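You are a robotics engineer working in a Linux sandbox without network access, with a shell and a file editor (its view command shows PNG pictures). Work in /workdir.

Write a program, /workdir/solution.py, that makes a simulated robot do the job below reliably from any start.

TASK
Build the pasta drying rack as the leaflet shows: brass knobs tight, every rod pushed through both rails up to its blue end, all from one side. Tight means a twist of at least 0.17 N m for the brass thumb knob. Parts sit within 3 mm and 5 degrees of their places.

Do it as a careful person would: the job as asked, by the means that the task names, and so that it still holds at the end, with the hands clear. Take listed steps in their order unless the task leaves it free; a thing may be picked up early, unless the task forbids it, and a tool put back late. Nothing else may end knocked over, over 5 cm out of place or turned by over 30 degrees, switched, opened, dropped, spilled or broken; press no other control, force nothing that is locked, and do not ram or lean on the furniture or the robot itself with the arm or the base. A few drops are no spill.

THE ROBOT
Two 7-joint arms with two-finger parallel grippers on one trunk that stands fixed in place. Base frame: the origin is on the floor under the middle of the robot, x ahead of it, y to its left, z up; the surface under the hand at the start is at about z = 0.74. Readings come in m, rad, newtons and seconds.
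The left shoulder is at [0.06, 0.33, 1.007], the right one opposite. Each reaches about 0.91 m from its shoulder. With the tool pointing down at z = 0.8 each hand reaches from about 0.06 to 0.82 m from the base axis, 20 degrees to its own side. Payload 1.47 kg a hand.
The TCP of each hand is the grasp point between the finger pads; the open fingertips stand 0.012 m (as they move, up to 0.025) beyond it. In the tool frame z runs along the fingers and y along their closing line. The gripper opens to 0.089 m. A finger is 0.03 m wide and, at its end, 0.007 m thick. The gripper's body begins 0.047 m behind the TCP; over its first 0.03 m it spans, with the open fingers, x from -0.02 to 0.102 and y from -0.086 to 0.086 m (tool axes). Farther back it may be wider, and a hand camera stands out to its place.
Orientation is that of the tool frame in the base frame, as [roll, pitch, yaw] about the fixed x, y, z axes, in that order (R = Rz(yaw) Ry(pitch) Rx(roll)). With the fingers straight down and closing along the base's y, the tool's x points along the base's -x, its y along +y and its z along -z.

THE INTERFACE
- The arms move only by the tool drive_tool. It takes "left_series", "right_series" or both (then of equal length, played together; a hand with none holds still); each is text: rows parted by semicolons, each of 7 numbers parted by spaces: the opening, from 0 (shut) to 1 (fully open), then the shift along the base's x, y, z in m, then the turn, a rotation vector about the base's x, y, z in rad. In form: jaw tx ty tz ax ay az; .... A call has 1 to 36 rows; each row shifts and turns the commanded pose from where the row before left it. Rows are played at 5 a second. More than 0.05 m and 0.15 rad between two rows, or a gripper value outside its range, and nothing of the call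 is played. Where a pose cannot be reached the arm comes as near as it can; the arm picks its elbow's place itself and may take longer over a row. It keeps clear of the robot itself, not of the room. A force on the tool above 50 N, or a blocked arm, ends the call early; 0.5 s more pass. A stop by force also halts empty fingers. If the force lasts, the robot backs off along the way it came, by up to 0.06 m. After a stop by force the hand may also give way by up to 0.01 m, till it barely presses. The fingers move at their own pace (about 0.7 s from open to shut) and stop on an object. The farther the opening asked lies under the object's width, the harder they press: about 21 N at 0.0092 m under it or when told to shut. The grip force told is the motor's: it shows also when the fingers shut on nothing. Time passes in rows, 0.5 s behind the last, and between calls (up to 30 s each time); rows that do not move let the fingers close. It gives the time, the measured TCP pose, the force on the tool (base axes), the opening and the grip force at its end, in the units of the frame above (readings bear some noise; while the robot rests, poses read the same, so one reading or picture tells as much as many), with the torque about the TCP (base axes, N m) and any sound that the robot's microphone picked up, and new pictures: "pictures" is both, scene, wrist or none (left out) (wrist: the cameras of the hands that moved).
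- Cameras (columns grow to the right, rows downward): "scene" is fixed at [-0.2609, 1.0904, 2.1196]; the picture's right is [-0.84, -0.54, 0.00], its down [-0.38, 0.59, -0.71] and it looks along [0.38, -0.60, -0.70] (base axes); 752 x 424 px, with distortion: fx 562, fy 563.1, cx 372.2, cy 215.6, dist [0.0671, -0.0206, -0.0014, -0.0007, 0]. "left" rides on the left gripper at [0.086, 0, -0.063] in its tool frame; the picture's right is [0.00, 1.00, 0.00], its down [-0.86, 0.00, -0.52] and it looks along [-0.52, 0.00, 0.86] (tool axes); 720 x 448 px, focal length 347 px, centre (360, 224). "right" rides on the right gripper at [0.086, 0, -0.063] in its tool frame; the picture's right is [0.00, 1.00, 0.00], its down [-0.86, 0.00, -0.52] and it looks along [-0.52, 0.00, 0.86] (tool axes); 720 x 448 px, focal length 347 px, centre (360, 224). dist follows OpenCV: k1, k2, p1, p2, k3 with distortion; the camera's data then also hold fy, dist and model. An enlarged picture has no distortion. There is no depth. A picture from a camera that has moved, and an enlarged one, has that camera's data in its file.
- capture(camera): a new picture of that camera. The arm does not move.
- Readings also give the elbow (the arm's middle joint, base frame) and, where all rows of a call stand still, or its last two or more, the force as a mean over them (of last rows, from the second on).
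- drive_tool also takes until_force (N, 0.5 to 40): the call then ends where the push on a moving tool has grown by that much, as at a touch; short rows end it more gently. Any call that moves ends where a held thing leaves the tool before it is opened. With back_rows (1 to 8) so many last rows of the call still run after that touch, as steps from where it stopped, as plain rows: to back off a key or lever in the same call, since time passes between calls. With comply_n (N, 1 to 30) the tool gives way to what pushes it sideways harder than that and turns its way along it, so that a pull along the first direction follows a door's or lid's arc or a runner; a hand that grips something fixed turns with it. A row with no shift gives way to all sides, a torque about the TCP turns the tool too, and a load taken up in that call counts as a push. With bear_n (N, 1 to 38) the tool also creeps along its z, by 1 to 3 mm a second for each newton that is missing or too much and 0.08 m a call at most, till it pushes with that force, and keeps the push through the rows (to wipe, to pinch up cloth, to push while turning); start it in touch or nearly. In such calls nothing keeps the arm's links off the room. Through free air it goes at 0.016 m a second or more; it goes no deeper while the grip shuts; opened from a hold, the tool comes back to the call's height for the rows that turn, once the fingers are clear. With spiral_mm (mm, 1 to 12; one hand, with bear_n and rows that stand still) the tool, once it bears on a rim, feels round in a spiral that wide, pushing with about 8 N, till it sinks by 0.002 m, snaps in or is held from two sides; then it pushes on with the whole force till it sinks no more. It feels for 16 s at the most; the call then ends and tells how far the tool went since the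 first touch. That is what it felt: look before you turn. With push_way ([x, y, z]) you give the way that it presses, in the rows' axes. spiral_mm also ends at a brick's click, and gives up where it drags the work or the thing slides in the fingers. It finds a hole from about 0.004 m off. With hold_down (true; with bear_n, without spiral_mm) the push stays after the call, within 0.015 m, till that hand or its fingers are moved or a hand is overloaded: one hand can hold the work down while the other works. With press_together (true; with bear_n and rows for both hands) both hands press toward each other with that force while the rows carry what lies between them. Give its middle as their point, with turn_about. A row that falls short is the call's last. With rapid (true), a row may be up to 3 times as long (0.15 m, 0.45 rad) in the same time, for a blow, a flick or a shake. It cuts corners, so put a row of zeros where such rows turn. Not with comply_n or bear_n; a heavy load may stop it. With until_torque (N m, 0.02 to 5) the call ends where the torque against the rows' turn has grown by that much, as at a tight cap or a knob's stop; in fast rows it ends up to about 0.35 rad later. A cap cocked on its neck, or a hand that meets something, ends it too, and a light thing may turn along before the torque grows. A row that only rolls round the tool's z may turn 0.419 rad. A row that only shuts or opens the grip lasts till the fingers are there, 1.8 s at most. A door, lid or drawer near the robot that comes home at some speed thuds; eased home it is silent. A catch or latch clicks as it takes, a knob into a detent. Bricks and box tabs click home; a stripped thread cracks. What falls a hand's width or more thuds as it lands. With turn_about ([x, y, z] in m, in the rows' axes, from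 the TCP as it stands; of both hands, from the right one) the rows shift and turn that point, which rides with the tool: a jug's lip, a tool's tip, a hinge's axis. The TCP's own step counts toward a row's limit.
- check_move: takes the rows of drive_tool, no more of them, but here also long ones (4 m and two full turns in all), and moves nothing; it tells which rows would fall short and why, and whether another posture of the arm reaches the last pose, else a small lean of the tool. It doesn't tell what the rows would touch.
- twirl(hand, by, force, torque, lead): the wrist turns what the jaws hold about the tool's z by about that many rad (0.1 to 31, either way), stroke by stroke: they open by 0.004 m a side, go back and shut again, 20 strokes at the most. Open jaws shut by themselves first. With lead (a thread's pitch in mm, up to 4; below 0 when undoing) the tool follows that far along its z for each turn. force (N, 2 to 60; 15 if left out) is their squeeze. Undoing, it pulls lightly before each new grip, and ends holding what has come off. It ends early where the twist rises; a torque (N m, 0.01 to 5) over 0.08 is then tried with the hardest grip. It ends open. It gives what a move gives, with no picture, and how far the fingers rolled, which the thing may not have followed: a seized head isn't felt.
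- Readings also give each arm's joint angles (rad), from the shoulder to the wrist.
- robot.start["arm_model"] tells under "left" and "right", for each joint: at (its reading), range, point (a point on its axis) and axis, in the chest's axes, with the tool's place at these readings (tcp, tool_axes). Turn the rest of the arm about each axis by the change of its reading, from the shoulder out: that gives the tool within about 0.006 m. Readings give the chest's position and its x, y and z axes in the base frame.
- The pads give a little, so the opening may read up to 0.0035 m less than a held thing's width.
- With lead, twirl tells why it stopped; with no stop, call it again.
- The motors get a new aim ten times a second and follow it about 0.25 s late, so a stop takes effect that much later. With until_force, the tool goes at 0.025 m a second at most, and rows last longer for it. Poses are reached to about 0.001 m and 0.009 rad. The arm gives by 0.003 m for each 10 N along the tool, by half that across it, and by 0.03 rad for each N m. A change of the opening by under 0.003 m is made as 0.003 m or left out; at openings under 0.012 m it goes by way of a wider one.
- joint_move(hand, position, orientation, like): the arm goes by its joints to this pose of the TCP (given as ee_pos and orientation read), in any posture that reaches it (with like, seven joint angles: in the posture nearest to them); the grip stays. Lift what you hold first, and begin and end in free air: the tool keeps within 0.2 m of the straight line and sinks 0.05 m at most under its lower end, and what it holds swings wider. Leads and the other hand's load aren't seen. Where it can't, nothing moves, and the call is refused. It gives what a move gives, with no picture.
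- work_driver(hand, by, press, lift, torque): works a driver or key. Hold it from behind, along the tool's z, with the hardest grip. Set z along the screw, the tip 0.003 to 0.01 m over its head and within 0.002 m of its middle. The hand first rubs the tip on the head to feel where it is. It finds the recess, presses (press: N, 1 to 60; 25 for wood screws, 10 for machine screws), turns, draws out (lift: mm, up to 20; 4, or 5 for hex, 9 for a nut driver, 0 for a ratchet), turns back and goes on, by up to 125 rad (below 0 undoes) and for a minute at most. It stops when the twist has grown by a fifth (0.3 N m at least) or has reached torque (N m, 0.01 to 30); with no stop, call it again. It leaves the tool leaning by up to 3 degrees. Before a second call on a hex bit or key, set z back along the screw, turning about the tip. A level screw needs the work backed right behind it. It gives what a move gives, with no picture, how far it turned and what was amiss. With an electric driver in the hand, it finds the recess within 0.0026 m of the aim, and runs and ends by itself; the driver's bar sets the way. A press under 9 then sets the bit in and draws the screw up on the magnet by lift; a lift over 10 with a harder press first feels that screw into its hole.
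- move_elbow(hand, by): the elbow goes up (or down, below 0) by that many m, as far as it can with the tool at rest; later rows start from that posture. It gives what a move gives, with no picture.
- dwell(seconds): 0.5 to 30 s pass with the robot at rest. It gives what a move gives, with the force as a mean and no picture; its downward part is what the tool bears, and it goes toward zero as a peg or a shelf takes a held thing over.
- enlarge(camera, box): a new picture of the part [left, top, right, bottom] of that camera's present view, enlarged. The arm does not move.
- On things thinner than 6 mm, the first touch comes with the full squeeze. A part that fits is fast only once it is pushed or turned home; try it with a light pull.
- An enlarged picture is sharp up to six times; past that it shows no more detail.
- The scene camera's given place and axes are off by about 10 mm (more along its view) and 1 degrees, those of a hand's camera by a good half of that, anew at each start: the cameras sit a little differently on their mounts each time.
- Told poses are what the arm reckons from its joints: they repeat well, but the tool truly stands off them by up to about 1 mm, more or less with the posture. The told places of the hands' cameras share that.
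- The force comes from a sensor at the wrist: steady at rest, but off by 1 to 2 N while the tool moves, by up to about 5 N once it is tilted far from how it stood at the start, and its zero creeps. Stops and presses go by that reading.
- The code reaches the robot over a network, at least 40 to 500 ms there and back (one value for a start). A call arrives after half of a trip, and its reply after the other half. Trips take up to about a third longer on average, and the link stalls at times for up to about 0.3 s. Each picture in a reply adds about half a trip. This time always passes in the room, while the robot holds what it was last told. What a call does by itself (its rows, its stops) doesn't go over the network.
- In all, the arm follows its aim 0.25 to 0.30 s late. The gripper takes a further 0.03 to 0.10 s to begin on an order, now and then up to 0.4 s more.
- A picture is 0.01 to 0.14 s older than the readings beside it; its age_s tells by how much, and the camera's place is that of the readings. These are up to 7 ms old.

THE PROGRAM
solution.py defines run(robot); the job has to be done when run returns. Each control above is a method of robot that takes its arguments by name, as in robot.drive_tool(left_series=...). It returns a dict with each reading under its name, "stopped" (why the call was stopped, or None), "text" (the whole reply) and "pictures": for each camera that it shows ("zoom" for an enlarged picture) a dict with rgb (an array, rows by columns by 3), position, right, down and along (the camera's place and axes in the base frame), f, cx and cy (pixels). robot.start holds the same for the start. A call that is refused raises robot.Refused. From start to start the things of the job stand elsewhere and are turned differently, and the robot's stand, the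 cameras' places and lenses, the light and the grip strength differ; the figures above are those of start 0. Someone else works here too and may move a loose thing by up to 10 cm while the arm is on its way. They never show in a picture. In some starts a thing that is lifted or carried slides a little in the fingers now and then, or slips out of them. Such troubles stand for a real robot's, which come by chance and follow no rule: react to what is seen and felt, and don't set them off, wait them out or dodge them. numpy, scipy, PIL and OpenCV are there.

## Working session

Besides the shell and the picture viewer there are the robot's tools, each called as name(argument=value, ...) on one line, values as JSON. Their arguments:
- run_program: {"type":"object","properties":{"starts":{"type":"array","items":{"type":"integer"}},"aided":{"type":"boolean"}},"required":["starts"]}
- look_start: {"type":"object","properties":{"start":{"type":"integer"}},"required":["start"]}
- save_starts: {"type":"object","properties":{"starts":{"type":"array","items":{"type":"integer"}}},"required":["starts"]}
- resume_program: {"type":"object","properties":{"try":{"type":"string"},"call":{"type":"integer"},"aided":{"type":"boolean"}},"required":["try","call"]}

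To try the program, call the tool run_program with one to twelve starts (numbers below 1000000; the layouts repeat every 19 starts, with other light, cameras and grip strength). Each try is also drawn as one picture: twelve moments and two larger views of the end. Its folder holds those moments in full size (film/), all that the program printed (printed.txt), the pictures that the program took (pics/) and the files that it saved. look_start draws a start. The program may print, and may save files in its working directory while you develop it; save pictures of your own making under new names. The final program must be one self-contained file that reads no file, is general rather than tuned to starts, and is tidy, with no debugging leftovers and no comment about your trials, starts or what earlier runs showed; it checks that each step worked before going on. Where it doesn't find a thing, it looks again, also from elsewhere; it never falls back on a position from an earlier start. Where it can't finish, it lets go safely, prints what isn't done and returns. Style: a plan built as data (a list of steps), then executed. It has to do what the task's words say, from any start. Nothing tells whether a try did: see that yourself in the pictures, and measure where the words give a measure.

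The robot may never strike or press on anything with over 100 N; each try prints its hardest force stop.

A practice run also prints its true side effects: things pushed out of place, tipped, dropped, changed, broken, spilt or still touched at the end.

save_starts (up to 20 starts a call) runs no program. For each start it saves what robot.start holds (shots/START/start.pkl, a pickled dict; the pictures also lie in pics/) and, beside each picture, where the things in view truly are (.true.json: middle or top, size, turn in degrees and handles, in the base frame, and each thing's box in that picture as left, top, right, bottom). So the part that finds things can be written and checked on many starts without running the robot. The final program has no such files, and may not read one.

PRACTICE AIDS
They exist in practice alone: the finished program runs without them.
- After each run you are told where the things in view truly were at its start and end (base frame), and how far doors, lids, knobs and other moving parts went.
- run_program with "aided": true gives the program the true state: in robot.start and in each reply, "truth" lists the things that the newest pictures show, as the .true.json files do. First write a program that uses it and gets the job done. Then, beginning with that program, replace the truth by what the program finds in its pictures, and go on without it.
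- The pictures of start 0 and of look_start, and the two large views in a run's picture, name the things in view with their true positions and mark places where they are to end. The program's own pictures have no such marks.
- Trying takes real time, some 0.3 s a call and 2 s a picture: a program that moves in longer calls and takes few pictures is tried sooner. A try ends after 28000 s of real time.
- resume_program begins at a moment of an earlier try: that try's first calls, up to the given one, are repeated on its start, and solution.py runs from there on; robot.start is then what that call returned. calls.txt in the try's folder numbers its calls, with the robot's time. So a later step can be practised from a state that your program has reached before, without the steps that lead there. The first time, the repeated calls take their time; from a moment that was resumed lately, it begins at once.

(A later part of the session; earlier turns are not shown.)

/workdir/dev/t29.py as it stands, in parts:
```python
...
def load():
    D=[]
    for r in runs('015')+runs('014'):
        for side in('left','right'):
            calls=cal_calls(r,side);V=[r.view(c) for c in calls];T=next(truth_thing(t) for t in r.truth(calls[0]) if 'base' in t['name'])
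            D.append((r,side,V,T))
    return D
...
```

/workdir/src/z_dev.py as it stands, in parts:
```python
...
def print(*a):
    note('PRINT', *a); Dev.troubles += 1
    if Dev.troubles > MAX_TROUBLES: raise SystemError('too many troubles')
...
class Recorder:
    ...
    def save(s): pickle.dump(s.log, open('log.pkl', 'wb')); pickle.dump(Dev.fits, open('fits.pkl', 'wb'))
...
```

```bash
cd /workdir && awk '$2>560 && $2<700' runs/021_start146/calls.txt | tr '\n' ';' ; echo; python3 - <<'E'
import json,glob,numpy as np
for f in sorted(glob.glob('runs/021_start146/pics/*.json')):
    d=json.load(open(f));n=f.split('/')[-1]
    if 195<int(n[:3])<262: print(n,{k:(np.round(v,3).tolist()) for k,v in d.items() if k in('position','time')})
print(d.keys())
E
```

```text
196 560.2 s drive_tool;197 561.5 s drive_tool;198 562.1 s enlarge;199 569.3 s drive_tool;200 572.5 s drive_tool;201 573.9 s drive_tool;202 574.5 s enlarge;203 577.7 s drive_tool;204 579.1 s drive_tool;205 579.6 s enlarge;206 582.8 s drive_tool;207 584.1 s drive_tool;208 584.8 s enlarge;209 591.4 s drive_tool;210 593.0 s joint_move;211 596.1 s drive_tool;212 597.4 s drive_tool;213 598.1 s enlarge;214 601.6 s drive_tool;215 603.0 s drive_tool;216 603.6 s enlarge;217 607.0 s drive_tool;218 608.2 s drive_tool;219 608.8 s enlarge;220 616.0 s drive_tool;221 617.4 s drive_tool;222 622.5 s drive_tool;223 623.9 s drive_tool;224 627.5 s drive_tool;225 628.8 s drive_tool;226 632.1 s drive_tool;227 635.4 s drive_tool;228 636.7 s drive_tool;229 639.0 s drive_tool;230 640.3 s drive_tool;231 643.5 s drive_tool;232 645.8 s drive_tool;233 648.6 s drive_tool;234 650.8 s drive_tool;235 653.1 s drive_tool;236 654.4 s drive_tool;237 666.0 s drive_tool;238 667.9 s joint_move;239 672.1 s drive_tool;240 673.5 s drive_tool;241 677.7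 s drive_tool;242 679.1 s drive_tool;243 696.0 s drive_tool;244 699.0 s joint_move;
196_right.json {'position': [0.605, -0.301, 1.156]}
198_right.json {'position': [0.604, -0.294, 1.156]}
201_left.json {'position': [0.576, 0.008, 1.17]}
203_left.json {'position': [0.476, 0.191, 1.17]}
206_left.json {'position': [0.737, 0.239, 1.17]}
208_left.json {'position': [0.699, 0.463, 1.17]}
210_left.json {'position': [0.478, 0.462, 1.17]}
215_right.json {'position': [0.415, -0.023, 1.107]}
217_right.json {'position': [0.455, -0.057, 1.107]}
220_right.json {'position': [0.762, -0.31, 1.04]}
221_zoom.json {'position': [0.762, -0.31, 1.04]}
223_right.json {'position': [0.805, -0.425, 1.039]}
224_zoom.json {'position': [0.805, -0.425, 1.039]}
226_right.json {'position': [0.73, -0.531, 1.039]}
227_zoom.json {'position': [0.73, -0.531, 1.039]}
229_right.json {'position': [0.707, -0.246, 1.146]}
230_zoom.json {'position': [0.707, -0.246, 1.146]}
232_right.json {'position': [0.76, -0.356, 1.145]}
233_zoom.json {'position': [0.76, -0.356, 1.145]}
236_right.json {'position': [0.695, -0.468, 1.145]}
237_zoom.json {'position': [0.695, -0.468, 1.145]}
240_left.json {'position': [0.716, 0.14, 1.084]}
241_zoom.json {'position': [0.716, 0.14, 1.084]}
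243_left.json {'position': [0.72, 0.016, 1.084]}
244_zoom.json {'position': [0.72, 0.016, 1.084]}
246_left.json {'position': [0.618, -0.064, 1.083]}
247_zoom.json {'position': [0.618, -0.064, 1.083]}
252_right.json {'position': [0.76, -0.269, 1.04]}
253_zoom.json {'position': [0.76, -0.269, 1.039]}
255_right.json {'position': [0.809, -0.38, 1.04]}
256_zoom.json {'position': [0.809, -0.38, 1.04]}
258_right.json {'position': [0.743, -0.488, 1.039]}
259_zoom.json {'position': [0.743, -0.488, 1.039]}
261_right.json {'position': [0.535, 0.024, 1.184]}
dict_keys(['position', 'right', 'down', 'along', 'f', 'cx', 'cy', 'age_s'])
```

```bash
cd /workdir && awk '$1>125 && $1<172' runs/021_start146/calls.txt | tr '\n' ';' ; echo; python3 - <<'E'
import json,glob,numpy as np
from PIL import Image
L=[]
for f in sorted(glob.glob('runs/021_start146/pics/*.json')):
    d=json.load(open(f));n=f.split('/')[-1]
    if 135<int(n[:3])<196: print(n,np.round(d['position'],3).tolist(),end='; ')
E
```

```text
126 372.1 s drive_tool;127 376.3 s drive_tool;128 377.6 s drive_tool;129 378.2 s enlarge;130 380.4 s drive_tool;131 384.5 s drive_tool;132 385.9 s drive_tool;133 387.9 s drive_tool;134 389.2 s drive_tool;135 393.7 s drive_tool;136 395.1 s drive_tool;137 399.3 s drive_tool;138 400.9 s drive_tool;139 402.8 s drive_tool;140 405.9 s drive_tool;141 407.2 s drive_tool;142 407.8 s enlarge;143 409.9 s drive_tool;144 413.8 s drive_tool;145 415.3 s drive_tool;146 416.9 s drive_tool;147 418.2 s drive_tool;148 422.5 s drive_tool;149 423.9 s drive_tool;150 428.3 s drive_tool;151 429.7 s drive_tool;152 431.4 s drive_tool;153 435.4 s drive_tool;154 436.8 s drive_tool;155 438.3 s drive_tool;156 442.4 s drive_tool;157 446.4 s joint_move;158 450.1 s drive_tool;159 452.3 s drive_tool;160 457.3 s drive_tool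;161 458.6 s drive_tool;162 462.1 s drive_tool;163 463.5 s drive_tool;164 466.9 s drive_tool;165 470.8 s drive_tool;166 472.9 s drive_tool;167 475.0 s drive_tool;168 476.4 s drive_tool;169 478.8 s drive_tool;170 480.1 s drive_tool;171 482.6 s drive_tool;
136_right.json [0.612, -0.295, 1.156]; 138_right.json [0.601, -0.302, 1.156]; 142_left.json [0.58, 0.022, 1.17]; 144_left.json [0.481, 0.204, 1.17]; 146_left.json [0.746, 0.25, 1.17]; 148_left.json [0.71, 0.471, 1.169]; 151_left.json [0.49, 0.471, 1.17]; 154_left.json [0.541, 0.396, 1.043]; 159_left.json [0.737, -0.066, 1.035]; 160_zoom.json [0.737, -0.066, 1.035]; 166_left.json [0.71, -0.062, 1.048]; 168_left.json [0.629, 0.397, 1.035]; 174_left.json [0.755, 0.104, 1.024]; 175_zoom.json [0.755, 0.104, 1.023]; 180_left.json [0.742, 0.107, 1.039]; 182_left.json [0.712, 0.396, 1.022]; 193_right.json [0.532, 0.025, 1.184]; 
```

```bash
cd /workdir && cat > dev/verify.py <<'E'
import numpy as np,sys
def check(name,base,yaw,rails,rods,legs,knobs):
    a=np.radians(yaw+90);R=np.array([[np.cos(a),-np.sin(a)],[np.sin(a),np.cos(a)]]);loc=lambda p:(np.reshape(p,(-1,2))-base)@R
    L=loc(legs);K=loc(knobs);Ra=loc(rails);Ro=loc(rods)
    # the base's turn is told to 1 degree only; refine it by the legs
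    N=np.sign(L)*(128,85);d=np.sum(N[:,0]*L[:,1]-N[:,1]*L[:,0])/np.sum(N**2);Q=np.array([[1,-d],[d,1]]);L,K,Ra,Ro=(x@Q for x in(L,K,Ra,Ro))
    e=lambda P,N:np.linalg.norm(P-N,axis=1).max().round(1)
    near=Ra[np.argmin(Ra[:,1])]
    print(name,'legs',e(L,np.sign(L)*(128,85)),'knobs',e(K,np.sign(K)*(128,85)),'rails',e(Ra,np.sign(Ra)*(0,85)),'near rail y',near[1].round(1),'rods vs base',e(Ro,np.c_[np.round(Ro[:,0]/32)*32,np.full(7,3.5)]),'head gap',(near[1]+88.5-Ro[:,1]).round(1))
if __name__=='__main__':
  for l in open(sys.argv[1]):
    n,b,*r=l.split('|');b=np.array(b.split(),float);check(n,b[:2],b[2],*[np.array(x.split(),float) for x in r])
E
cat > /tmp/e21.txt <<'E'
133|504 -7 -104|484 -88 525 75|599 -26 568 -18 537 -10 505 -3 475 5 444 13 412 21|608 -120 649 44 360 -57 401 106|608 -119 360 -57
134|437 -77 -84|428 7 446 -162|532 -64 500 -67 468 -71 437 -74 405 -78 373 -81 341 -85|555 21 574 -148 319 -176 300 -7|319 -176 574 -148
136|564 13 -91|566 98 562 -70|660 16 628 17 596 18 564 19 532 19 500 20 468 21|690 -73 694 95 434 -67 438 101|434 -66 694 95
138|508 -57 -93|513 27 504 -142|605 -59 573 -57 541 -55 509 -53 477 -51 445 -50 413 -48|641 21 386 35 376 -135 631 -149|631 -148 386 35
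141|520 -105 -97|509 -187 531 -21|616 -112 584 -108 552 -104 521 -100 489 -96 457 -92 425 -88|636 -205 658 -37 382 -172 404 -5|404 -5 658 -37
142|531 -54 -75|508 27 553 -136|622 -25 591 -33 561 -42 530 -50 499 -59 468 -67 437 -76|677 -101 631 62 429 -169 385 -6|429 -169 676 -101
143|523 -33 -96|515 -116 532 51|620 -38 588 -34 556 -31 524 -28 492 -25 460 -22 428 -18|642 -129 659 39 387 -104 404 64|659 39 643 -128
144|520 -29 -97|508 -114 531 55|615 -39 583 -34 552 -30 520 -26 488 -22 456 -18 425 -14|635 -130 658 39 382 -97 404 72|382 -97 658 39
147|537 35 -88|540 -51 534 120|633 40 601 40 569 39 537 38 505 37 473 36 441 35|667 -46 662 124 411 -54 406 116|411 -54 406 116
149|435 -25 -93|440 60 432 -110|532 -27 500 -25 468 -23 436 -21 404 -19 372 -18 340 -16|559 -116 568 54 303 -103 312 67|559 -116 312 67
151|486 -44 -82|474 40 497 -128|580 -27 548 -32 517 -36 485 -41 453 -45 422 -49 390 -54|624 -111 601 58 370 -145 348 23|370 -145 624 -111
E
python3 dev/verify.py /tmp/e21.txt; python3 - <<'E'
from PIL import Image
import glob
S=[133,134,136,138,141,142,143,144,147,149,151]
W=Image.new('RGB',(480*4,330*3))
for i,s in enumerate(S):
    fs=sorted(glob.glob(f'/workdir/runs/021_start{s}/pics/*_right.png'));m=Image.open(sorted(glob.glob(f'/workdir/runs/021_start{s}/film/*.png'))[-1]).convert('RGB')
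    m=m.crop((200,70,560,318)).resize((480,330),Image.LANCZOS);W.paste(m,(i%4*480,i//4*330))
W.save('/tmp/m.png');print(m.size)
E
```

```text
133 legs 1.5 knobs 1.8 rails 1.6 near rail y -83.4 rods vs base 1.8 head gap [ 0.3  0.1 -0.1  0.9  0.5  0.3  0.4]
134 legs 0.7 knobs 0.7 rails 0.6 near rail y -85.5 rods vs base 1.1 head gap [ 0.5  0.   0.5  0.   0.5 -0.   0.4]
136 legs 2.0 knobs 3.0 rails 2.0 near rail y -83.0 rods vs base 2.5 head gap [ 0.2 -0.  -0.3 -0.5  0.2 -0.  -0.3]
138 legs 1.0 knobs 1.0 rails 0.9 near rail y -85.1 rods vs base 1.0 head gap [-0.  -0.2 -0.4 -0.6 -0.8 -0.1 -0.3]
141 legs 0.9 knobs 0.7 rails 2.3 near rail y -82.7 rods vs base 1.8 head gap [0.4 0.6 0.7 0.7 0.8 0.9 1.1]
142 legs 1.5 knobs 1.5 rails 1.0 near rail y -84.9 rods vs base 1.0 head gap [-0.2 -0.7 -0.  -0.5 -0.1 -0.6 -0.2]
143 legs 1.2 knobs 2.4 rails 1.6 near rail y -83.4 rods vs base 2.1 head gap [ 0.5 -0.3 -0.1  0.   0.2  0.4 -0.5]
144 legs 0.9 knobs 0.4 rails 1.2 near rail y -85.8 rods vs base 1.3 head gap [ 0.2 -0.6 -0.5 -0.3 -0.1  0.1  0.1]
147 legs 0.7 knobs 0.7 rails 1.1 near rail y -86.1 rods vs base 1.5 head gap [ 0.4 -0.6 -0.6 -0.6 -0.5 -0.5 -0.5]
149 legs 1.1 knobs 0.7 rails 1.4 near rail y -85.0 rods vs base 1.2 head gap [ 0.5  0.1 -0.2 -0.6 -0.9 -0.3 -0.6]
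151 legs 0.8 knobs 0.7 rails 0.6 near rail y -84.7 rods vs base 1.0 head gap [-0.5  0.2  0.   0.7  0.3  0.2  0.8]
(480, 330)
```

View /tmp/m.png

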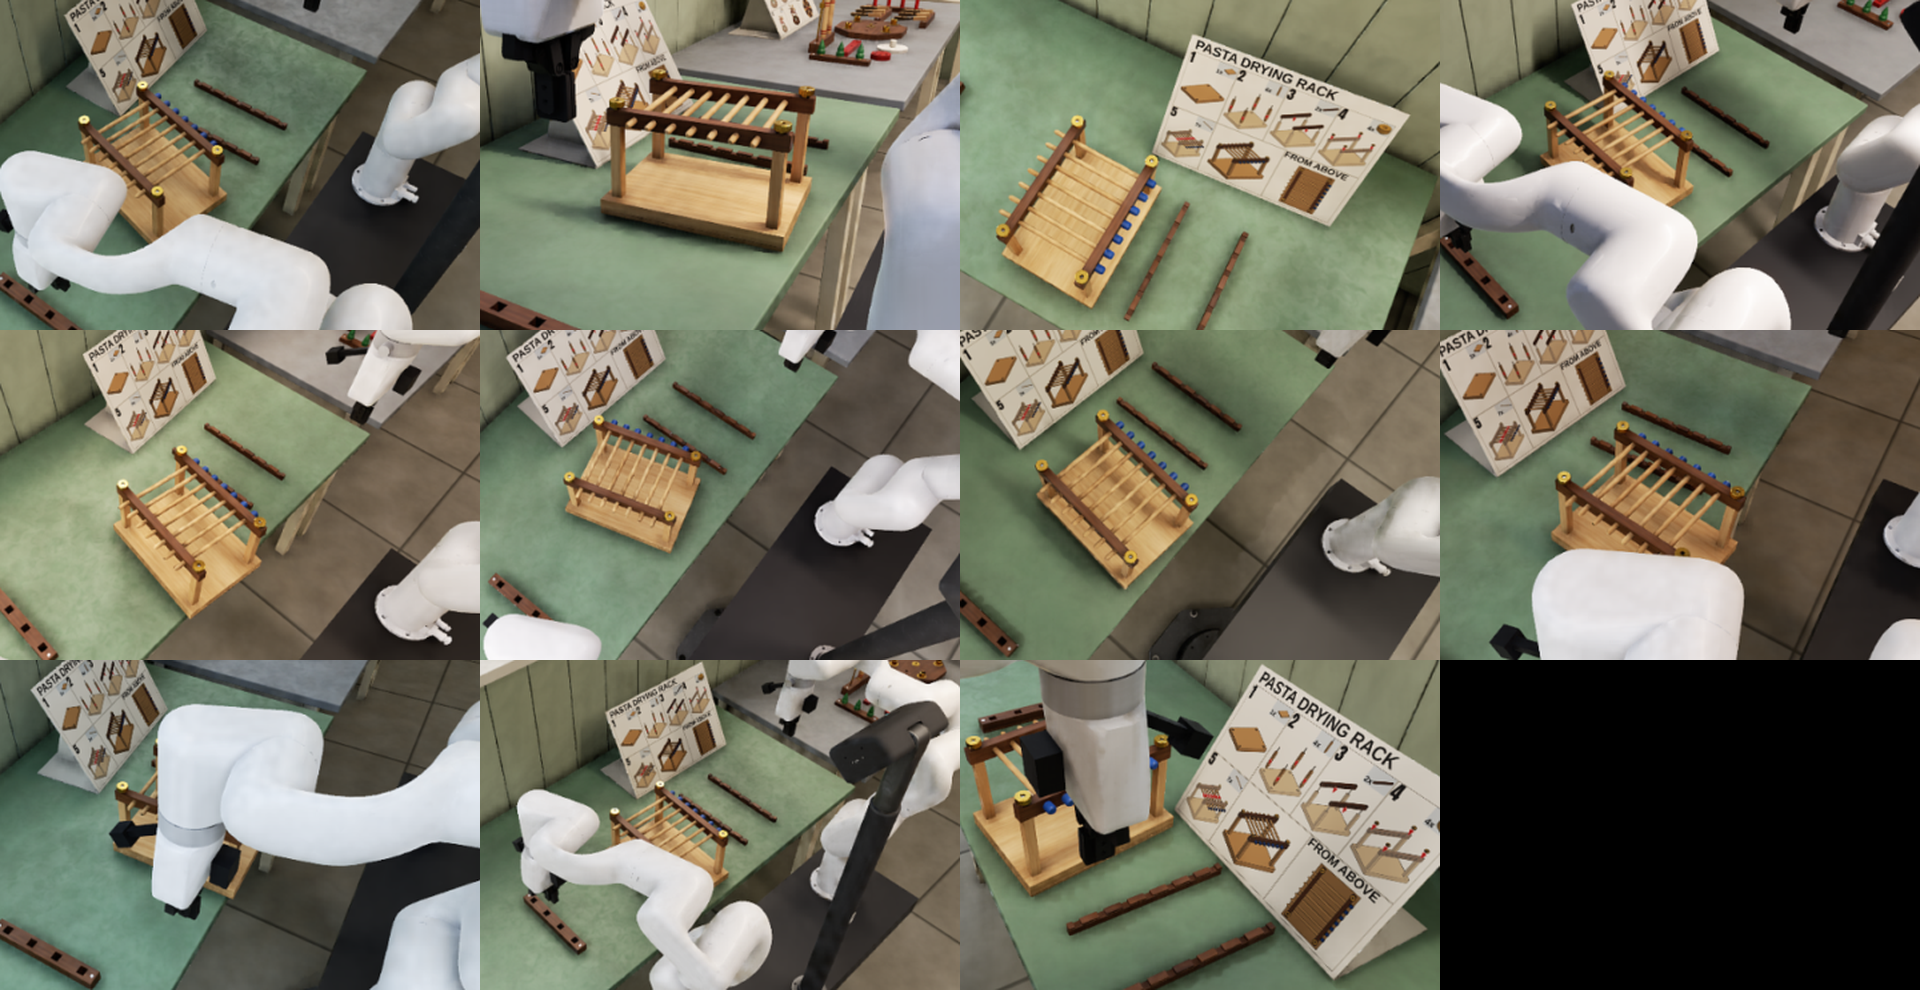

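```bash
cd /workdir; ls; wc -l src/*.py solution.py; cmp solution.py versions/final_a.py && echo same; cat build.sh; ls runs | tail -30; cat dev/verify.py
```

```text
build.sh
dev
mont.py
pics
runs
shots
show.sh
solution.py
src
src_skel
start0
tab.py
versions
   105 src/a_geometry.py
   210 src/b_arm.py
    67 src/b_shapes.py
   199 src/c_parts.py
   331 src/d_eyes.py
   647 src/e_build.py
    94 src/z_dev.py
  1559 solution.py
  3212 total
same
#!/bin/bash
# ./build.sh [final]
cd /workdir/src
cat a_geometry.py b_arm.py b_shapes.py c_parts.py d_eyes.py e_build.py > ../solution.py
[ "$1" = final ] || cat z_dev.py >> ../solution.py
wc -l ../solution.py
018_start82
018_start83
018_start84
018_start85
018_start86
018_start87
020_start78
020_start80
020_start82
020_start83
020_start87
020_start88
020_start89
020_start90
020_start91
020_start92
020_start93
020_start94
021_start133
021_start134
021_start136
021_start138
021_start141
021_start142
021_start143
021_start144
021_start146
021_start147
021_start149
021_start151
import numpy as np,sys
def check(name,base,yaw,rails,rods,legs,knobs):
    a=np.radians(yaw+90);R=np.array([[np.cos(a),-np.sin(a)],[np.sin(a),np.cos(a)]]);loc=lambda p:(np.reshape(p,(-1,2))-base)@R
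    L=loc(legs);K=loc(knobs);Ra=loc(rails);Ro=loc(rods)
    # the base's turn is told to 1 degree only; refine it by the legs
    N=np.sign(L)*(128,85);d=np.sum(N[:,0]*L[:,1]-N[:,1]*L[:,0])/np.sum(N**2);Q=np.array([[1,-d],[d,1]]);L,K,Ra,Ro=(x@Q for x in(L,K,Ra,Ro))
    e=lambda P,N:np.linalg.norm(P-N,axis=1).max().round(1)
    near=Ra[np.argmin(Ra[:,1])]
    print(name,'legs',e(L,np.sign(L)*(128,85)),'knobs',e(K,np.sign(K)*(128,85)),'rails',e(Ra,np.sign(Ra)*(0,85)),'near rail y',near[1].round(1),'rods vs base',e(Ro,np.c_[np.round(Ro[:,0]/32)*32,np.full(7,3.5)]),'head gap',(near[1]+88.5-Ro[:,1]).round(1))
if __name__=='__main__':
  for l in open(sys.argv[1]):
    n,b,*r=l.split('|');b=np.array(b.split(),float);check(n,b[:2],b[2],*[np.array(x.split(),float) for x in r])
```

```bash
cd /workdir; cat src/e_build.py
```

```text
# ---------------------------------------------------------------- the job

HOLES = range(3, -4, -1)
TRACKED = 0.64          # the share of its edges by which the base counts as standing where it stood
STROKE = 240            # of the wrist, while a knob runs down its thread
TIGHT = 0.26            # N m, with a margin over the 0.17 asked for

# Viewpoints as roll, tilt and distance of the camera; and as arm, place from the base's middle and roll.
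CALIBRATION_VIEWS = [(0, 35, 0.38), (-110, 10, 0.34), (-40, -5, 0.30), (40, 25, 0.28), (110, 10, 0.34)]
SURVEY_VIEWS = [("right", 0.02, -0.30, 0), ("right", 0, -0.30, -80), ("left", 0, 0.02, 50), ("left", -0.10, 0.20, 30),
                ("left", 0.16, 0.24, 0), ("left", 0.12, 0.46, -30), ("left", -0.10, 0.46, -30)]
MARGIN = 0.01           # by how much the fingers stand wider than a part
LIFT = shift(z=0.045)


@dataclass
class Put:
    """Where a part is let go: in its seat, or at a stopover on the table, to be gripped another way."""
    cost: float                 # of the whole way from there to its seat
    pose: np.ndarray
    twist: np.ndarray = None    # how it is turned in its seat; None at a stopover


@dataclass
class Hold:
    """How a thing is to be handled."""
    arm: Arm
    grasp: Grasp
    thing: Thing
    put: Put

    def tool(self, back=0.0):
        return self.thing.pose @ self.grasp.pose @ shift(z=-back)


def handicap(arm, grasp, part):
    """Rods are left to the right arm and all else to the left one, with the plainest grasp that will do."""
    return grasp.cost + 6 * ((arm.side == "right") != (part is ROD))


def by_stopovers(stopovers, known):
    """Adds to the known puts, by arm and grasp, those at stopovers from where one of the known ones can go on."""
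    added = {}
    for grips in stopovers:
        after = min((cost + known[key].cost for key, (cost, _) in grips.items() if key in known), default=np.inf)
        for key, (cost, pose) in grips.items():
            if cost + after < (added[key].cost if key in added else np.inf):
                added[key] = Put(cost + after, pose)
    return added | known


class Builder:
    """Carries out the steps of the plan and keeps what is known of the table. A job is a part and its slot."""

    def __init__(self, robot):
        self.robot = robot
        self.arms = {side: Arm(robot, side) for side in ("right", "left")}
        self.base = None        # the pose of the base's top
        self.middle = None      # of the place of work
        self.mounted = {}       # how far short of its seat each part in the rack is, by part and slot
        self.loose, self.fixtures = [], []
        self.bare = None        # a map of how far around each cell the table is bare
        self.source = None      # where the thing in the hand goes back to after a mishap
        self.job = None         # the part and the slot that are being worked on
        self.tried = []         # tool poses that the present step has used
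        self.surveys = 0

    def seat(self, job, short=0.0):
        """Where a part is let go (a knob on top of its thread), or that far before it."""
        return self.base @ seat(*job) @ shift(*-(short + THREAD_LENGTH * (job[0] is KNOB)) * np.array(job[0].way))

    def rack(self, without=None):
        return [Thing(BASE, self.base)] + [Thing(job[0], self.seat(job, short))
                                           for job, short in self.mounted.items() if job != without]

    def obstacles(self, without=None):
        rack = [] if self.base is None else self.rack(without)
        return rack + self.fixtures + [thing for thing in self.loose if thing is not without]

    def missing(self, part):
        return part.count - sum(thing.part is part for thing in self.obstacles())

    # Getting about.

    def travel(self, arm, goal):
        """Goes to the goal by the lowest route that keeps clear of everything; from under the rack, backward first."""
        things, routes = self.obstacles() + [TABLE], []

        def room(poses):
            points, radii = arm.body(poses, arm.opening)
            fold = np.linalg.norm(points[:, -1] - arm.shoulder, axis=1) - 0.1
            return np.minimum(clearance(points, radii, things), fold)

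        def climb(end, back, height):
            stairs = [end, arm.within_reach(end @ shift(z=-back))] if back else [end]
            return stairs + [arm.within_reach(raised(stairs[-1], height))] * int(stairs[-1][2, 3] < height)

        for back, height in product((0, 0.08, 0.16), np.arange(min(arm.aim[2, 3], goal[2, 3], 1.15), 1.2, 0.02)):
            up, down = climb(arm.aim, back, height), climb(goal, back, height)
            across = up[-1:] + arm.between(up[-1], down[-1], 0.012)
            rooms = [room(poses) for poses in (across, *(way[:1] + arm.along(way, 0.012) for way in (up, down)))]
            wanted = [[rooms[0][i] + 0.25 * distance(pose, across[i]) - 0.002 for pose in across] for i in (0, -1)]
            lacks = [np.clip(np.min(wanted, axis=0), 0.004, 0.035 if arm.load else 0.025) - rooms[0],
                     *(min(way[0] - 0.003, 0.001) - way for way in rooms[1:])]
            routes.append((np.concatenate(lacks).max(), up[1:] + down[::-1]))
            if routes[-1][0] <= 0:
                break
        arm.go(*min(routes, key=lambda route: route[0])[1])

    def park(self, arm):
        if distance(arm.aim, arm.rest) > 0.01:
            self.travel(arm, arm.rest)
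        if arm.winding() > 0.55:
            arm.take_posture(arm.rest)

    def use(self, arm):
        """Gets the other arm out of the way, and unwinds this one if need be."""
        for other in self.arms.values():
            if other is not arm or arm.winding() > 1.3 and not arm.load:
                self.park(other)
        return arm

    def look_at(self, arm, target, roll, tilt, reach):
        """Takes a view of the target from that far, or from as much farther as gives the hand room."""
        for more in np.arange(0, 0.15, 0.015):
            pose = arm.viewpoint(target, reach + more, arm.facing(target, roll, tilt))
            if clearance(*arm.body([pose], arm.opening), self.obstacles() + [TABLE]) > 0.025:
                break
        self.travel(self.use(arm), pose)
        return arm.look()

    def get_ready(self):
        for arm in self.arms.values():
            arm.go(raised(arm.aim, 1.10))
            arm.take_posture(arm.rest)

    # Finding things.

    @staticmethod
    def base_spots(views):
        best = spots(BASE.rests[0][0], views, [], TABLE_TOP, 1)
        return [raised(pose, BASE_TOP) for score, pose in best if score > 0.4]

    def find_base(self):
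        """Takes the base's pose roughly from its colour."""
        found = self.base_spots([arm.first_view for arm in self.arms.values()])
        for arm, ahead in product(self.arms.values(), (0.45, 0.65, 0.3)):
            found = found or self.base_spots([self.look_at(arm, (ahead, 0.05 * arm.sign, TABLE_TOP), 0, 30, 0.45)])
        if not found:
            raise Mishap("the base is not to be seen")
        self.base, self.middle = found[0], origin(raised(found[0], TABLE_TOP))

    def calibrate(self, side):
        arm = self.arms[side]
        views = [self.look_at(arm, origin(self.base), roll * arm.sign, tilt, reach)
                 for roll, tilt, reach in CALIBRATION_VIEWS]
        base = Thing(BASE, (self.base_spots(views) or [self.base])[0])
        if calibrate(arm, base, views) < 0.7:
            arm.correction = np.eye(4)
            raise Mishap(f"the {side} camera's views of the base don't agree")
        self.base = raised(base.pose, BASE_TOP)

    def track_rack(self, views, least=TRACKED):
        """Corrects the rack's pose by views of its base; gives the share of the base's edges that they show."""
        base, *others = self.rack()
        motion, share = fit([base], views, others + views[0].arm.carried() + self.loose, (3, 3, 1, 0.2, 0.2, 1))
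        if share > least:
            pose = motion @ self.base
            self.base = shift(*origin(pose)[:2], BASE_TOP) @ turn(z=heading(pose))
        return share

    def find_rack(self, arm):
        """Looks at the rack from above, and searches for it in case it has been moved."""
        views, last_seen = [], self.base
        for roll in (0, 60, -60):
            views.append(self.look_at(arm, origin(last_seen), roll, 25, 0.42))
            found = []
            for self.base in [last_seen] + self.base_spots(views):
                self.base = fit(self.rack(), views, arm.carried(), (15, 15, 0.1, 0.1, 0.1, 4))[0] @ self.base
                found.append((self.track_rack(views, FOUND), self.base))
            share, self.base = max(found, key=lambda pair: pair[0])
            if share > FOUND + 0.11 * (3 - len(views)):
                return views
            self.base = last_seen
        raise Mishap("the rack is not to be seen")

    def survey(self):
        """Finds all loose parts anew; each round of views is taken from other sides than the last."""
        views, known = [], [thing.middle() for thing in self.loose if not thing.stray]

        def untouched(thing):
            return self.source is None or any(np.linalg.norm(thing.middle() - middle) < 0.008 for middle in known)

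        for _ in range(2):
            twist = (0, 35, -35)[self.surveys % 3]
            self.surveys += 1
            views += self.find_rack(self.arms["right"])
            views += [self.look_at(self.arms[side], self.middle + (x, y, 0), roll + twist, 25, 0.42)
                      for side, x, y, roll in SURVEY_VIEWS]
            self.loose = []
            for part in LOOSE_PARTS:
                self.loose += filter(untouched, find(part, views, self.obstacles(), self.missing(part)))
            if self.job and self.job not in self.mounted and self.missing(self.job[0]):
                with suppress(Mishap):      # it may have dropped into its seat
                    self.measure(self.job, views[0])
            for part in filter(self.missing, LOOSE_PARTS):
                self.find_strays(part, views)
            self.bare = bare_table(views, self.obstacles())
            if not any(map(self.missing, LOOSE_PARTS)):
                break

    def find_strays(self, part, views):
        """Takes a close look at the places where a missing part seems to lie."""
        base, *others = self.obstacles()
        things, doubtful = find(part, views, self.obstacles(), 1) + suspects(part, views, base, others), []

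        def apart(thing):
            return not overlaps(thing, self.rack()[1:] + self.loose)

        while things and self.missing(part) and len(doubtful) < 4:
            near = [thing for thing in things if np.linalg.norm((thing.middle() - things[0].middle())[:2]) < 0.04]
            things = [thing for thing in things if thing not in near]
            share, thing = self.examine(near)
            if share > 0.7 and apart(thing):
                self.loose.append(thing)
            else:
                doubtful.append((share, thing))
        for share, thing in sorted(doubtful, key=lambda pair: -pair[0]):
            if share > 0.5 and self.missing(part) and apart(thing):
                self.loose.append(thing)

    def examine(self, things):
        """Looks at a place from three sides; gives the likeliest of the things that may lie there, with its share."""
        target, views = things[0].middle(), []
        arm = self.arms["left" if target[1] > 0 else "right"]
        points = np.vstack([part_spheres(thing)[:, :3] for thing in things])
        for roll in (70, 0, -70):
            views.append(arm.zoom(self.look_at(arm, target, roll, 0, 0.32), points, margin=30))
        return identify(things, views, self.obstacles())

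    def note_holders(self):
        """The legs' stand and the rods' cradle stay on the table as obstacles."""
        for fixture, part in ((STAND, LEG), (CRADLE, ROD)):
            row = [thing for thing in self.loose if thing.part is part]
            self.fixtures += [holder(fixture, row)] if len(row) == part.count else []

    # Setting the base where both arms can work on it.

    def draw_in(self):
        """Draws the base nearer by its far edge, if the far knobs would be out of reach."""
        for _ in range(3):
            pull = self.pull_needed()
            if pull < 0.006:
                return
            arm, hook = self.plan_hook()
            arm.opening = FULL_OPENING
            self.travel(self.use(arm), shift(z=0.04) @ hook)
            if self.track_rack([arm.look()]) < TRACKED:
                raise Mishap("the base is not where it was")
            if arm.feel([hook], 6):
                raise Mishap("there is no room behind the base")
            arm.go(shift(x=-pull - 0.011) @ hook, step=0.008)
            arm.go(shift(x=0.008) @ arm.aim, shift(x=0.008, z=0.05) @ arm.aim)
            self.base = shift(x=-pull) @ self.base
            self.find_rack(arm)

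    def pull_needed(self):
        """How far the base has to come for an upright hand to reach each knob; less if parts lie in its way."""
        studs = [origin(raised(self.seat((KNOB, corner)), 0.97)) for corner in CORNERS]
        spheres, rooms = np.vstack([(0, 0, 0, 0), *map(part_spheres, self.loose)]), []
        for pull in np.arange(0, 0.2, 0.005):
            stretch = max(min(arm.stretch(tool_pose(stud - (pull, 0, 0), 0)) for arm in self.arms.values())
                          for stud in studs)
            rooms.append(clearance(spheres[:, :3], spheres[:, 3], [Thing(BASE, shift(x=-pull) @ self.base)]))
            crowded = rooms[-1] < min(0.026, rooms[0] - 0.002)
            if stretch <= (FULL_STRETCH - 0.004 if crowded else GOOD_STRETCH):
                break
        return pull

    def plan_hook(self):
        """The arm and the pose in which its open fingers stand behind the base's far edge."""
        side, options = 0.015 - 0.15 * np.tan(np.radians(heading(self.base))), []
        for arm, tilt in product(self.arms.values(), range(0, 45, 5)):
            corner = (0.155 + 0.017 * np.tan(np.radians(tilt)), side, -0.017)
            pose = self.base @ tool_pose(corner, 180, tilt) @ shift(x=0.015, z=-0.012)
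            options.append((arm.effort(pose) + arm.effort(shift(z=0.04) @ pose) + tilt / 10, arm, pose))
        return min(options, key=lambda option: option[0])[1:]

    # Taking a part.

    def grips(self, thing, others, lead=lambda pose: LIFT @ pose):
        """For each arm and grasp that can get at the thing: the cost, and the best of the thing's like poses."""
        found = {}
        for arm, grasp in product(self.arms.values(), thing.part.grasps):
            least, opening = np.inf, grasp.width + MARGIN
            for pose in thing.pose @ thing.part.turns:
                tool = pose @ grasp.pose
                if arm.effort(tool) >= least:
                    continue
                ends = [tool, tool @ shift(z=-thing.part.standoff), lead(pose) @ grasp.pose]
                cost = sum(map(arm.effort, ends)) + 2 * abs(tool[2, 1])
< truncated lines 304-346 >
... = min(options, key=lambda option: option[0])
                put = onward[arm, grasp]
                self.tried += [thing.pose @ grasp.pose, put.pose @ grasp.pose]
                return Hold(arm, grasp, thing, put)
            stopovers = stopovers or [self.grips(Thing(part, pose), self.obstacles()) for pose in self.stopovers(part)]
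            onward = by_stopovers(stopovers, onward)
        raise Mishap(f"no {part.name} lies within reach")

    def approach(self, hold):
        self.use(hold.arm).opening = hold.grasp.width + MARGIN
        self.travel(hold.arm, hold.tool(hold.thing.part.standoff))
        return hold.arm.look()

    def inspect(self, thing, view, spread=RESTING, leeway=0.01):
        """Corrects the thing's pose by a close view."""
        pivot = level_pivot(thing)
        found = locate([thing], [view], self.obstacles(thing), spread, pivot)
        if not found or np.linalg.norm(thing.middle() - origin(pivot)) > leeway:
            raise Mishap(f"the {thing.part.name} is not where it was")

    def grip(self, hold):
        arm, part = hold.arm, hold.thing.part
        if arm.feel([hold.tool()], 8) and distance(arm.pose(), hold.tool()) > 0.003:
            raise Mishap(f"the fingers met something beside the {part.name}")
        arm.set_fingers(0)
        if abs(arm.reading("finger_gap") - hold.grasp.width) > 0.003:
            raise Mishap(f"the {part.name} is not between the fingers")
        planned = inverse(hold.grasp.pose)
        off = origin(inverse(arm.pose()) @ hold.thing.pose) - origin(planned)
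        arm.load, self.source = Thing(part, shift(off[0], 0, off[2]) @ planned), hold.thing.pose

    def pick(self, hold):
        arm, thing = hold.arm, hold.thing
        thing.stray = True
        if thing.part is RAIL:      # its ends show only from the side
            roll = wrap(arm.roll(hold.tool()) % 180 - 90)
            self.inspect(thing, self.look_at(arm, thing.middle(), roll, 25, 0.24))
            self.inspect(thing, self.approach(hold), (0.5, *RESTING[1:]), 0.004)
        else:
            self.inspect(thing, self.approach(hold))
        self.grip(hold)
        self.loose.remove(thing)
        arm.go(LIFT @ arm.aim, step=0.015)

    def fetch(self, job):
        """Takes a part so that it can be mounted; one that lies awkwardly is first laid down another way."""
        part = job[0]
        things = [thing for thing in self.loose if thing.part is part]
        if not things:
            raise Lack(f"no {part.name} is to be found")
        for _ in range(4):
            hold = self.plan_hold(things, job)
            self.pick(hold)
            if hold.put.twist is not None:
                return hold
            self.put_down(hold.arm, hold.put.pose)
            things = [Thing(part, shift(z=-0.004) @ hold.put.pose, stray=True)]
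            if part is KNOB:        # it may topple
                spot = shift(*things[0].middle()[:2], TABLE_TOP)
                things = [self.examine(lying_ways(part, spot, part.rests[0][1]))[1]]
            self.loose += things
        raise Mishap(f"the {part.name} can't be gripped as it should")

    def put_down(self, arm, pose):
        tool = pose @ inverse(arm.load.pose)
        self.travel(arm, LIFT @ tool)
        arm.push(tool, np.array([0, 0, -1]), 0.04, -0.01)
        self.release(arm, 0.05)

    def release(self, arm, back):
        arm.load = None
        arm.set_fingers(min(arm.reading("finger_gap") + MARGIN, FULL_OPENING))
        arm.back_off(back)

    # Putting it in its place.

    def sight_load(self, arm, job, target):
        """Measures how the part sits in the hand; gives a view, and an enlarged one of its tip and the target."""
        part, view = job[0], arm.look()
        held = Thing(part, view.tool @ arm.load.pose)
        ends = np.vstack([end + 0.012 * CUBE for end in (place(held.pose, part.tip), target)])
        views, across = [view, arm.zoom(view, ends)], view.tool[:3, 1]
        normal = unit(np.cross(held.pose[:3, 0], across))
        pivot = frame(np.column_stack([np.cross(across, normal), across, normal]), place(view.tool, (0, 0, 0.012)))
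        level, down, pitch = part.slide
        motion, share = fit([held], views, self.rack(job), (level, 0.5, down, 0.3, pitch, 0.5), pivot)
        if share < FOUND:           # it won't go back into its holder
            aside = self.bare_spot(part, 0.3 * arm.sign) - Thing(part, self.source).middle()[:2]
            self.source = shift(*aside) @ self.source
            raise Mishap(f"the {part.name} sits badly in the fingers")
        arm.load.pose, arm.aim = inverse(view.tool) @ motion @ held.pose, arm.pose()
        return views

    def sight_seat(self, job, view):
        """The seat's pose. On top of the legs, which have some play, the parts there tell it."""
        goal, rack = self.seat(job), self.rack(job)
        near = [thing for thing in rack
                if thing.part in (LEG, RAIL) and clearance(origin(goal)[None], 0, [thing]) < 0.025]
        if near:
            others = view.arm.carried() + [thing for thing in rack if thing not in near]
            motion, share = fit(near, [view], others, (*1.2 - 1.1 * np.abs(job[0].way), 0.1, 0.1, 0.2), goal)
            goal = motion @ goal if share > FOUND else goal
        return goal

    def line_up(self, hold, job):
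        """Hovers before the seat and measures both the part in the hand and the seat; gives the part's goal."""
        arm, part, twist, found = hold.arm, job[0], hold.put.twist, False

        def hover():
            return self.seat(job) @ twist @ shift(*part.hover) @ inverse(arm.load.pose)

        for _ in range(4):
            self.travel(arm, hover())
            view, enlarged = self.sight_load(arm, job, place(self.seat(job, part.entry) @ twist, part.tip))
            if self.track_rack([view]) < TRACKED and not found:
                found = self.find_rack(arm)
            elif distance(arm.aim, hover()) < 0.012:
                return self.sight_seat(job, enlarged) @ twist
        raise Mishap(f"the {part.name} can't be lined up")

    def push(self, arm, job, goal):
        """Pushes the held part in till it is home, or nearly so for a rod; tells whether it got there."""
        part = job[0]
        try:
            tool, way = goal @ inverse(arm.load.pose), goal[:3, :3] @ part.way
            if arm.push(tool, way, part.entry + 0.003, part.leave or -0.005) > part.slack and part in (LEG, KNOB):
                arm.feel_for_hole()
        finally:
            self.mounted[job] = shortfall(arm.carried()[0], goal)
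        return -0.004 < self.mounted[job] < part.leave + part.slack

    def draw_out(self, arm, job):
        """Draws the held part out of the rack; tells whether it came."""
        start, way = arm.aim, arm.carried()[0].pose[:3, :3] @ job[0].way
        out = shift(*(self.mounted[job] - job[0].entry - 0.012) * way) @ start
        if all(arm.feel([out], TOUCH) for _ in range(3)):
            self.mounted[job] += distance(start, arm.aim)
            return False
        del self.mounted[job]
        return True

    def insert(self, hold, job):
        arm, part = hold.arm, job[0]
        for detour in part.search:
            goal = self.line_up(hold, job) @ detour
            arm.go(*[goal @ shift(*-(part.entry + gap) * np.array(part.way)) @ inverse(arm.load.pose)
                     for gap in (0.012, 0.005)])
            if self.push(arm, job, goal) or not self.draw_out(arm, job):
                return
        raise Mishap(f"the {part.name} does not go in")

    def mount(self, part, slot):
        """Brings a part home; one that is in the rack already is pressed home, or else put in anew."""
        self.job = job = part, slot
        if job in self.mounted:
            hold = self.plan_hold([Thing(part, self.seat(job))], job)
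            hold.thing.pose = self.seat(job, self.mounted[job]) @ hold.put.twist
            if self.settle(job, self.approach(hold)):
                return
            hold.thing.pose = self.seat(job, self.mounted[job]) @ hold.put.twist
            self.approach(hold)
            self.grip(hold)
            if not self.draw_out(hold.arm, job):
                raise Mishap(f"the {part.name} sticks")
        else:
            hold = self.fetch(job)
        self.insert(hold, job)
        self.release(hold.arm, part.standoff)
        if not self.settle(job, hold.arm.look()):
            raise Mishap(f"the {part.name} does not go home")

    def settle(self, job, view):
        """Sees whether a part is home and presses it if it is not; tells whether it is home then."""
        part, arm = job[0], view.arm
        for again in (False, True):
            goal = self.measure(job, arm.look() if again else view)
            home = self.mounted[job] < part.slack and (again or not part.leave)
            if home or -0.011 < self.press(arm, job, goal) < part.slack:
                self.mounted[job] = 0.0
                return True
        return False

    def measure(self, job, view):
        """Measures how far short of its seat a part is, by other views if this one doesn't tell; gives the seat."""
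        part, way, arm = job[0], np.array(job[0].way), view.arm
        self.mounted.setdefault(job, 0.0)
        for roll in (None, 50, -50):
            if roll is not None:
                view = self.look_at(arm, origin(self.seat(job, self.mounted[job])), roll, 15, 0.22)
            if self.track_rack([view]) < TRACKED and roll == 50:
                self.find_rack(arm)
            goal = self.sight_seat(job, view)
            for short in (self.mounted[job], 0):
                thing = Thing(part, goal @ shift(*-short * way))
                if locate([thing], [view], self.rack(job), (*0.5 + 4 * np.abs(way), 0.4, 0.4, 0.4), thing.pose):
                    self.mounted[job] = shortfall(thing, goal)
                    return goal
        del self.mounted[job]
        raise Mishap(f"the {part.name} is not in its place")

    def press(self, arm, job, goal):
        """Presses a part along its way with the shut fingertips; gives how far short of the goal it stays."""
        part, short, way = job[0], self.mounted[job], goal[:3, :3] @ job[0].way
        attitude = (arm.aim if abs(arm.aim[2, 1]) < 0.7 else arm.facing(origin(goal), 0, 15))[:3, :3]
        corner = 0.015 * np.sign(np.round(way @ attitude[:, 0], 1))
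        pose = frame(attitude, place(goal, part.tail)) @ shift(x=-corner, z=-FINGERTIP)
        arm.set_fingers(0)
        self.travel(arm, shift(*-(short + 0.012) * way) @ pose)
        self.mounted[job] = arm.push(pose, way, short + 0.008, -0.012)
        arm.back_off(0.03)
        return self.mounted[job]

    # Screwing a knob down.

    def tighten(self, corner):
        """Runs a knob down by long strokes, twists it up to the torque and checks that it sits on the rail."""
        job, opening = (KNOB, corner), 0.035
        if job not in self.mounted:
            self.mount(*job)
        above = place(self.seat(job), (0, 0, 0.03))
        arm = min(self.arms.values(), key=lambda a: max(a.stretch(tool_pose(above, 0)), 0.625 * (a.side == "right")))
        arm.opening = opening
        self.travel(self.use(arm), arm.within_reach(shift(z=0.028) @ arm.facing(above, STROKE / 2)))
        goal = self.measure(job, arm.look())
        short = np.clip(self.mounted[job], -THREAD_LENGTH, 0)
        pose = arm.facing(place(goal, (0, 0, short + 0.013)), STROKE / 2)
        self.travel(arm, shift(z=0.02) @ pose)
        if arm.feel([pose], 6):
            raise Mishap("the fingers met the knob")
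        for _ in range(int((THREAD_LENGTH + short) / THREAD_PITCH * 360 / STROKE)):
            stroke = [arm.aim @ turn(z=roll) for roll in np.linspace(0, STROKE, 12)]
            if arm.play(stroke, [0] * 12, until_torque=0.1):
                break
            sunk = shift(z=-THREAD_PITCH * STROKE / 360)
            arm.play(stroke[-1:] + [sunk @ pose for pose in stroke[::-1]], [opening] * 13)
        tight = any(arm.twirl(12, TIGHT) for _ in range(3))
        arm.back_off(0.025)
        self.mounted[job] = -THREAD_LENGTH / 2
        down = short < -0.004 or -0.011 < self.press(arm, job, goal) < -0.002
        if not (tight and down):
            raise Mishap("the knob is not tight on the rail")

    # Ending, and starting over.

    def finish(self):
        for arm in self.arms.values():
            self.park(arm)

    def let_go(self):
        """Sets down what a hand still holds where it was taken, unless it is in the rack; draws the hands back."""
        for arm in self.arms.values():
            if arm.load and arm.reading("finger_gap") > 0.003 and not overlaps(arm.carried()[0], self.rack()):
                with suppress(Mishap):
                    self.put_down(arm, self.source)
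            arm.load = None
            if distance(arm.aim, arm.rest) > 0.01:
                with suppress(Mishap):
                    self.release(arm, 0.05 * (arm.aim[2, 3] < 1.0))

    def attempt(self, step, *details):
        """Carries out one step, with fresh looks after each mishap; tells whether it was done."""
        self.tried, mishaps = [], []
        while len(mishaps) < 8 and mishaps.count(Lack) < 3:
            try:
                if mishaps and self.surveys:
                    self.survey()
                step(self, *details)
                return True
            except (Mishap, self.robot.Refused) as mishap:
                print(f"Trouble in {step.__name__}: {mishap}")
                mishaps.append(type(mishap))
                self.tried = [] if isinstance(mishap, Slip) else self.tried
                self.let_go()
        return False


PLAN = [
    ("raise the hands", Builder.get_ready),
    ("find the base", Builder.find_base),
    *[(f"calibrate the {side} camera", Builder.calibrate, side) for side in ("left", "right")],
    ("find the parts", Builder.survey),
    ("note their holders", Builder.note_holders),
    ("bring the base within reach", Builder.draw_in),
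    *[(f"leg {corner}", Builder.mount, LEG, corner) for corner in CORNERS],
    *[(f"rail {side}", Builder.mount, RAIL, side) for side in (-1, 1)],
    *[step for corner in CORNERS for step in ((f"knob {corner}", Builder.mount, KNOB, corner),
                                              (f"tighten knob {corner}", Builder.tighten, corner))],
    *[(f"rod {hole}", Builder.mount, ROD, hole) for hole in HOLES],
    # Rods creep back while later ones are pushed in, so each is measured and pressed home once more.
    *[(f"check rod {hole}", Builder.mount, ROD, hole) for hole in HOLES],
    ("clear the hands", Builder.finish),
]


def run(robot):
    builder = Builder(robot)
    for index, (_, *step) in enumerate(PLAN):
        if not builder.attempt(*step):
            builder.attempt(Builder.finish)
            print("Not done:", ", ".join(name for name, *_ in PLAN[index:-1]))
            return
    print("The rack is built.")
```

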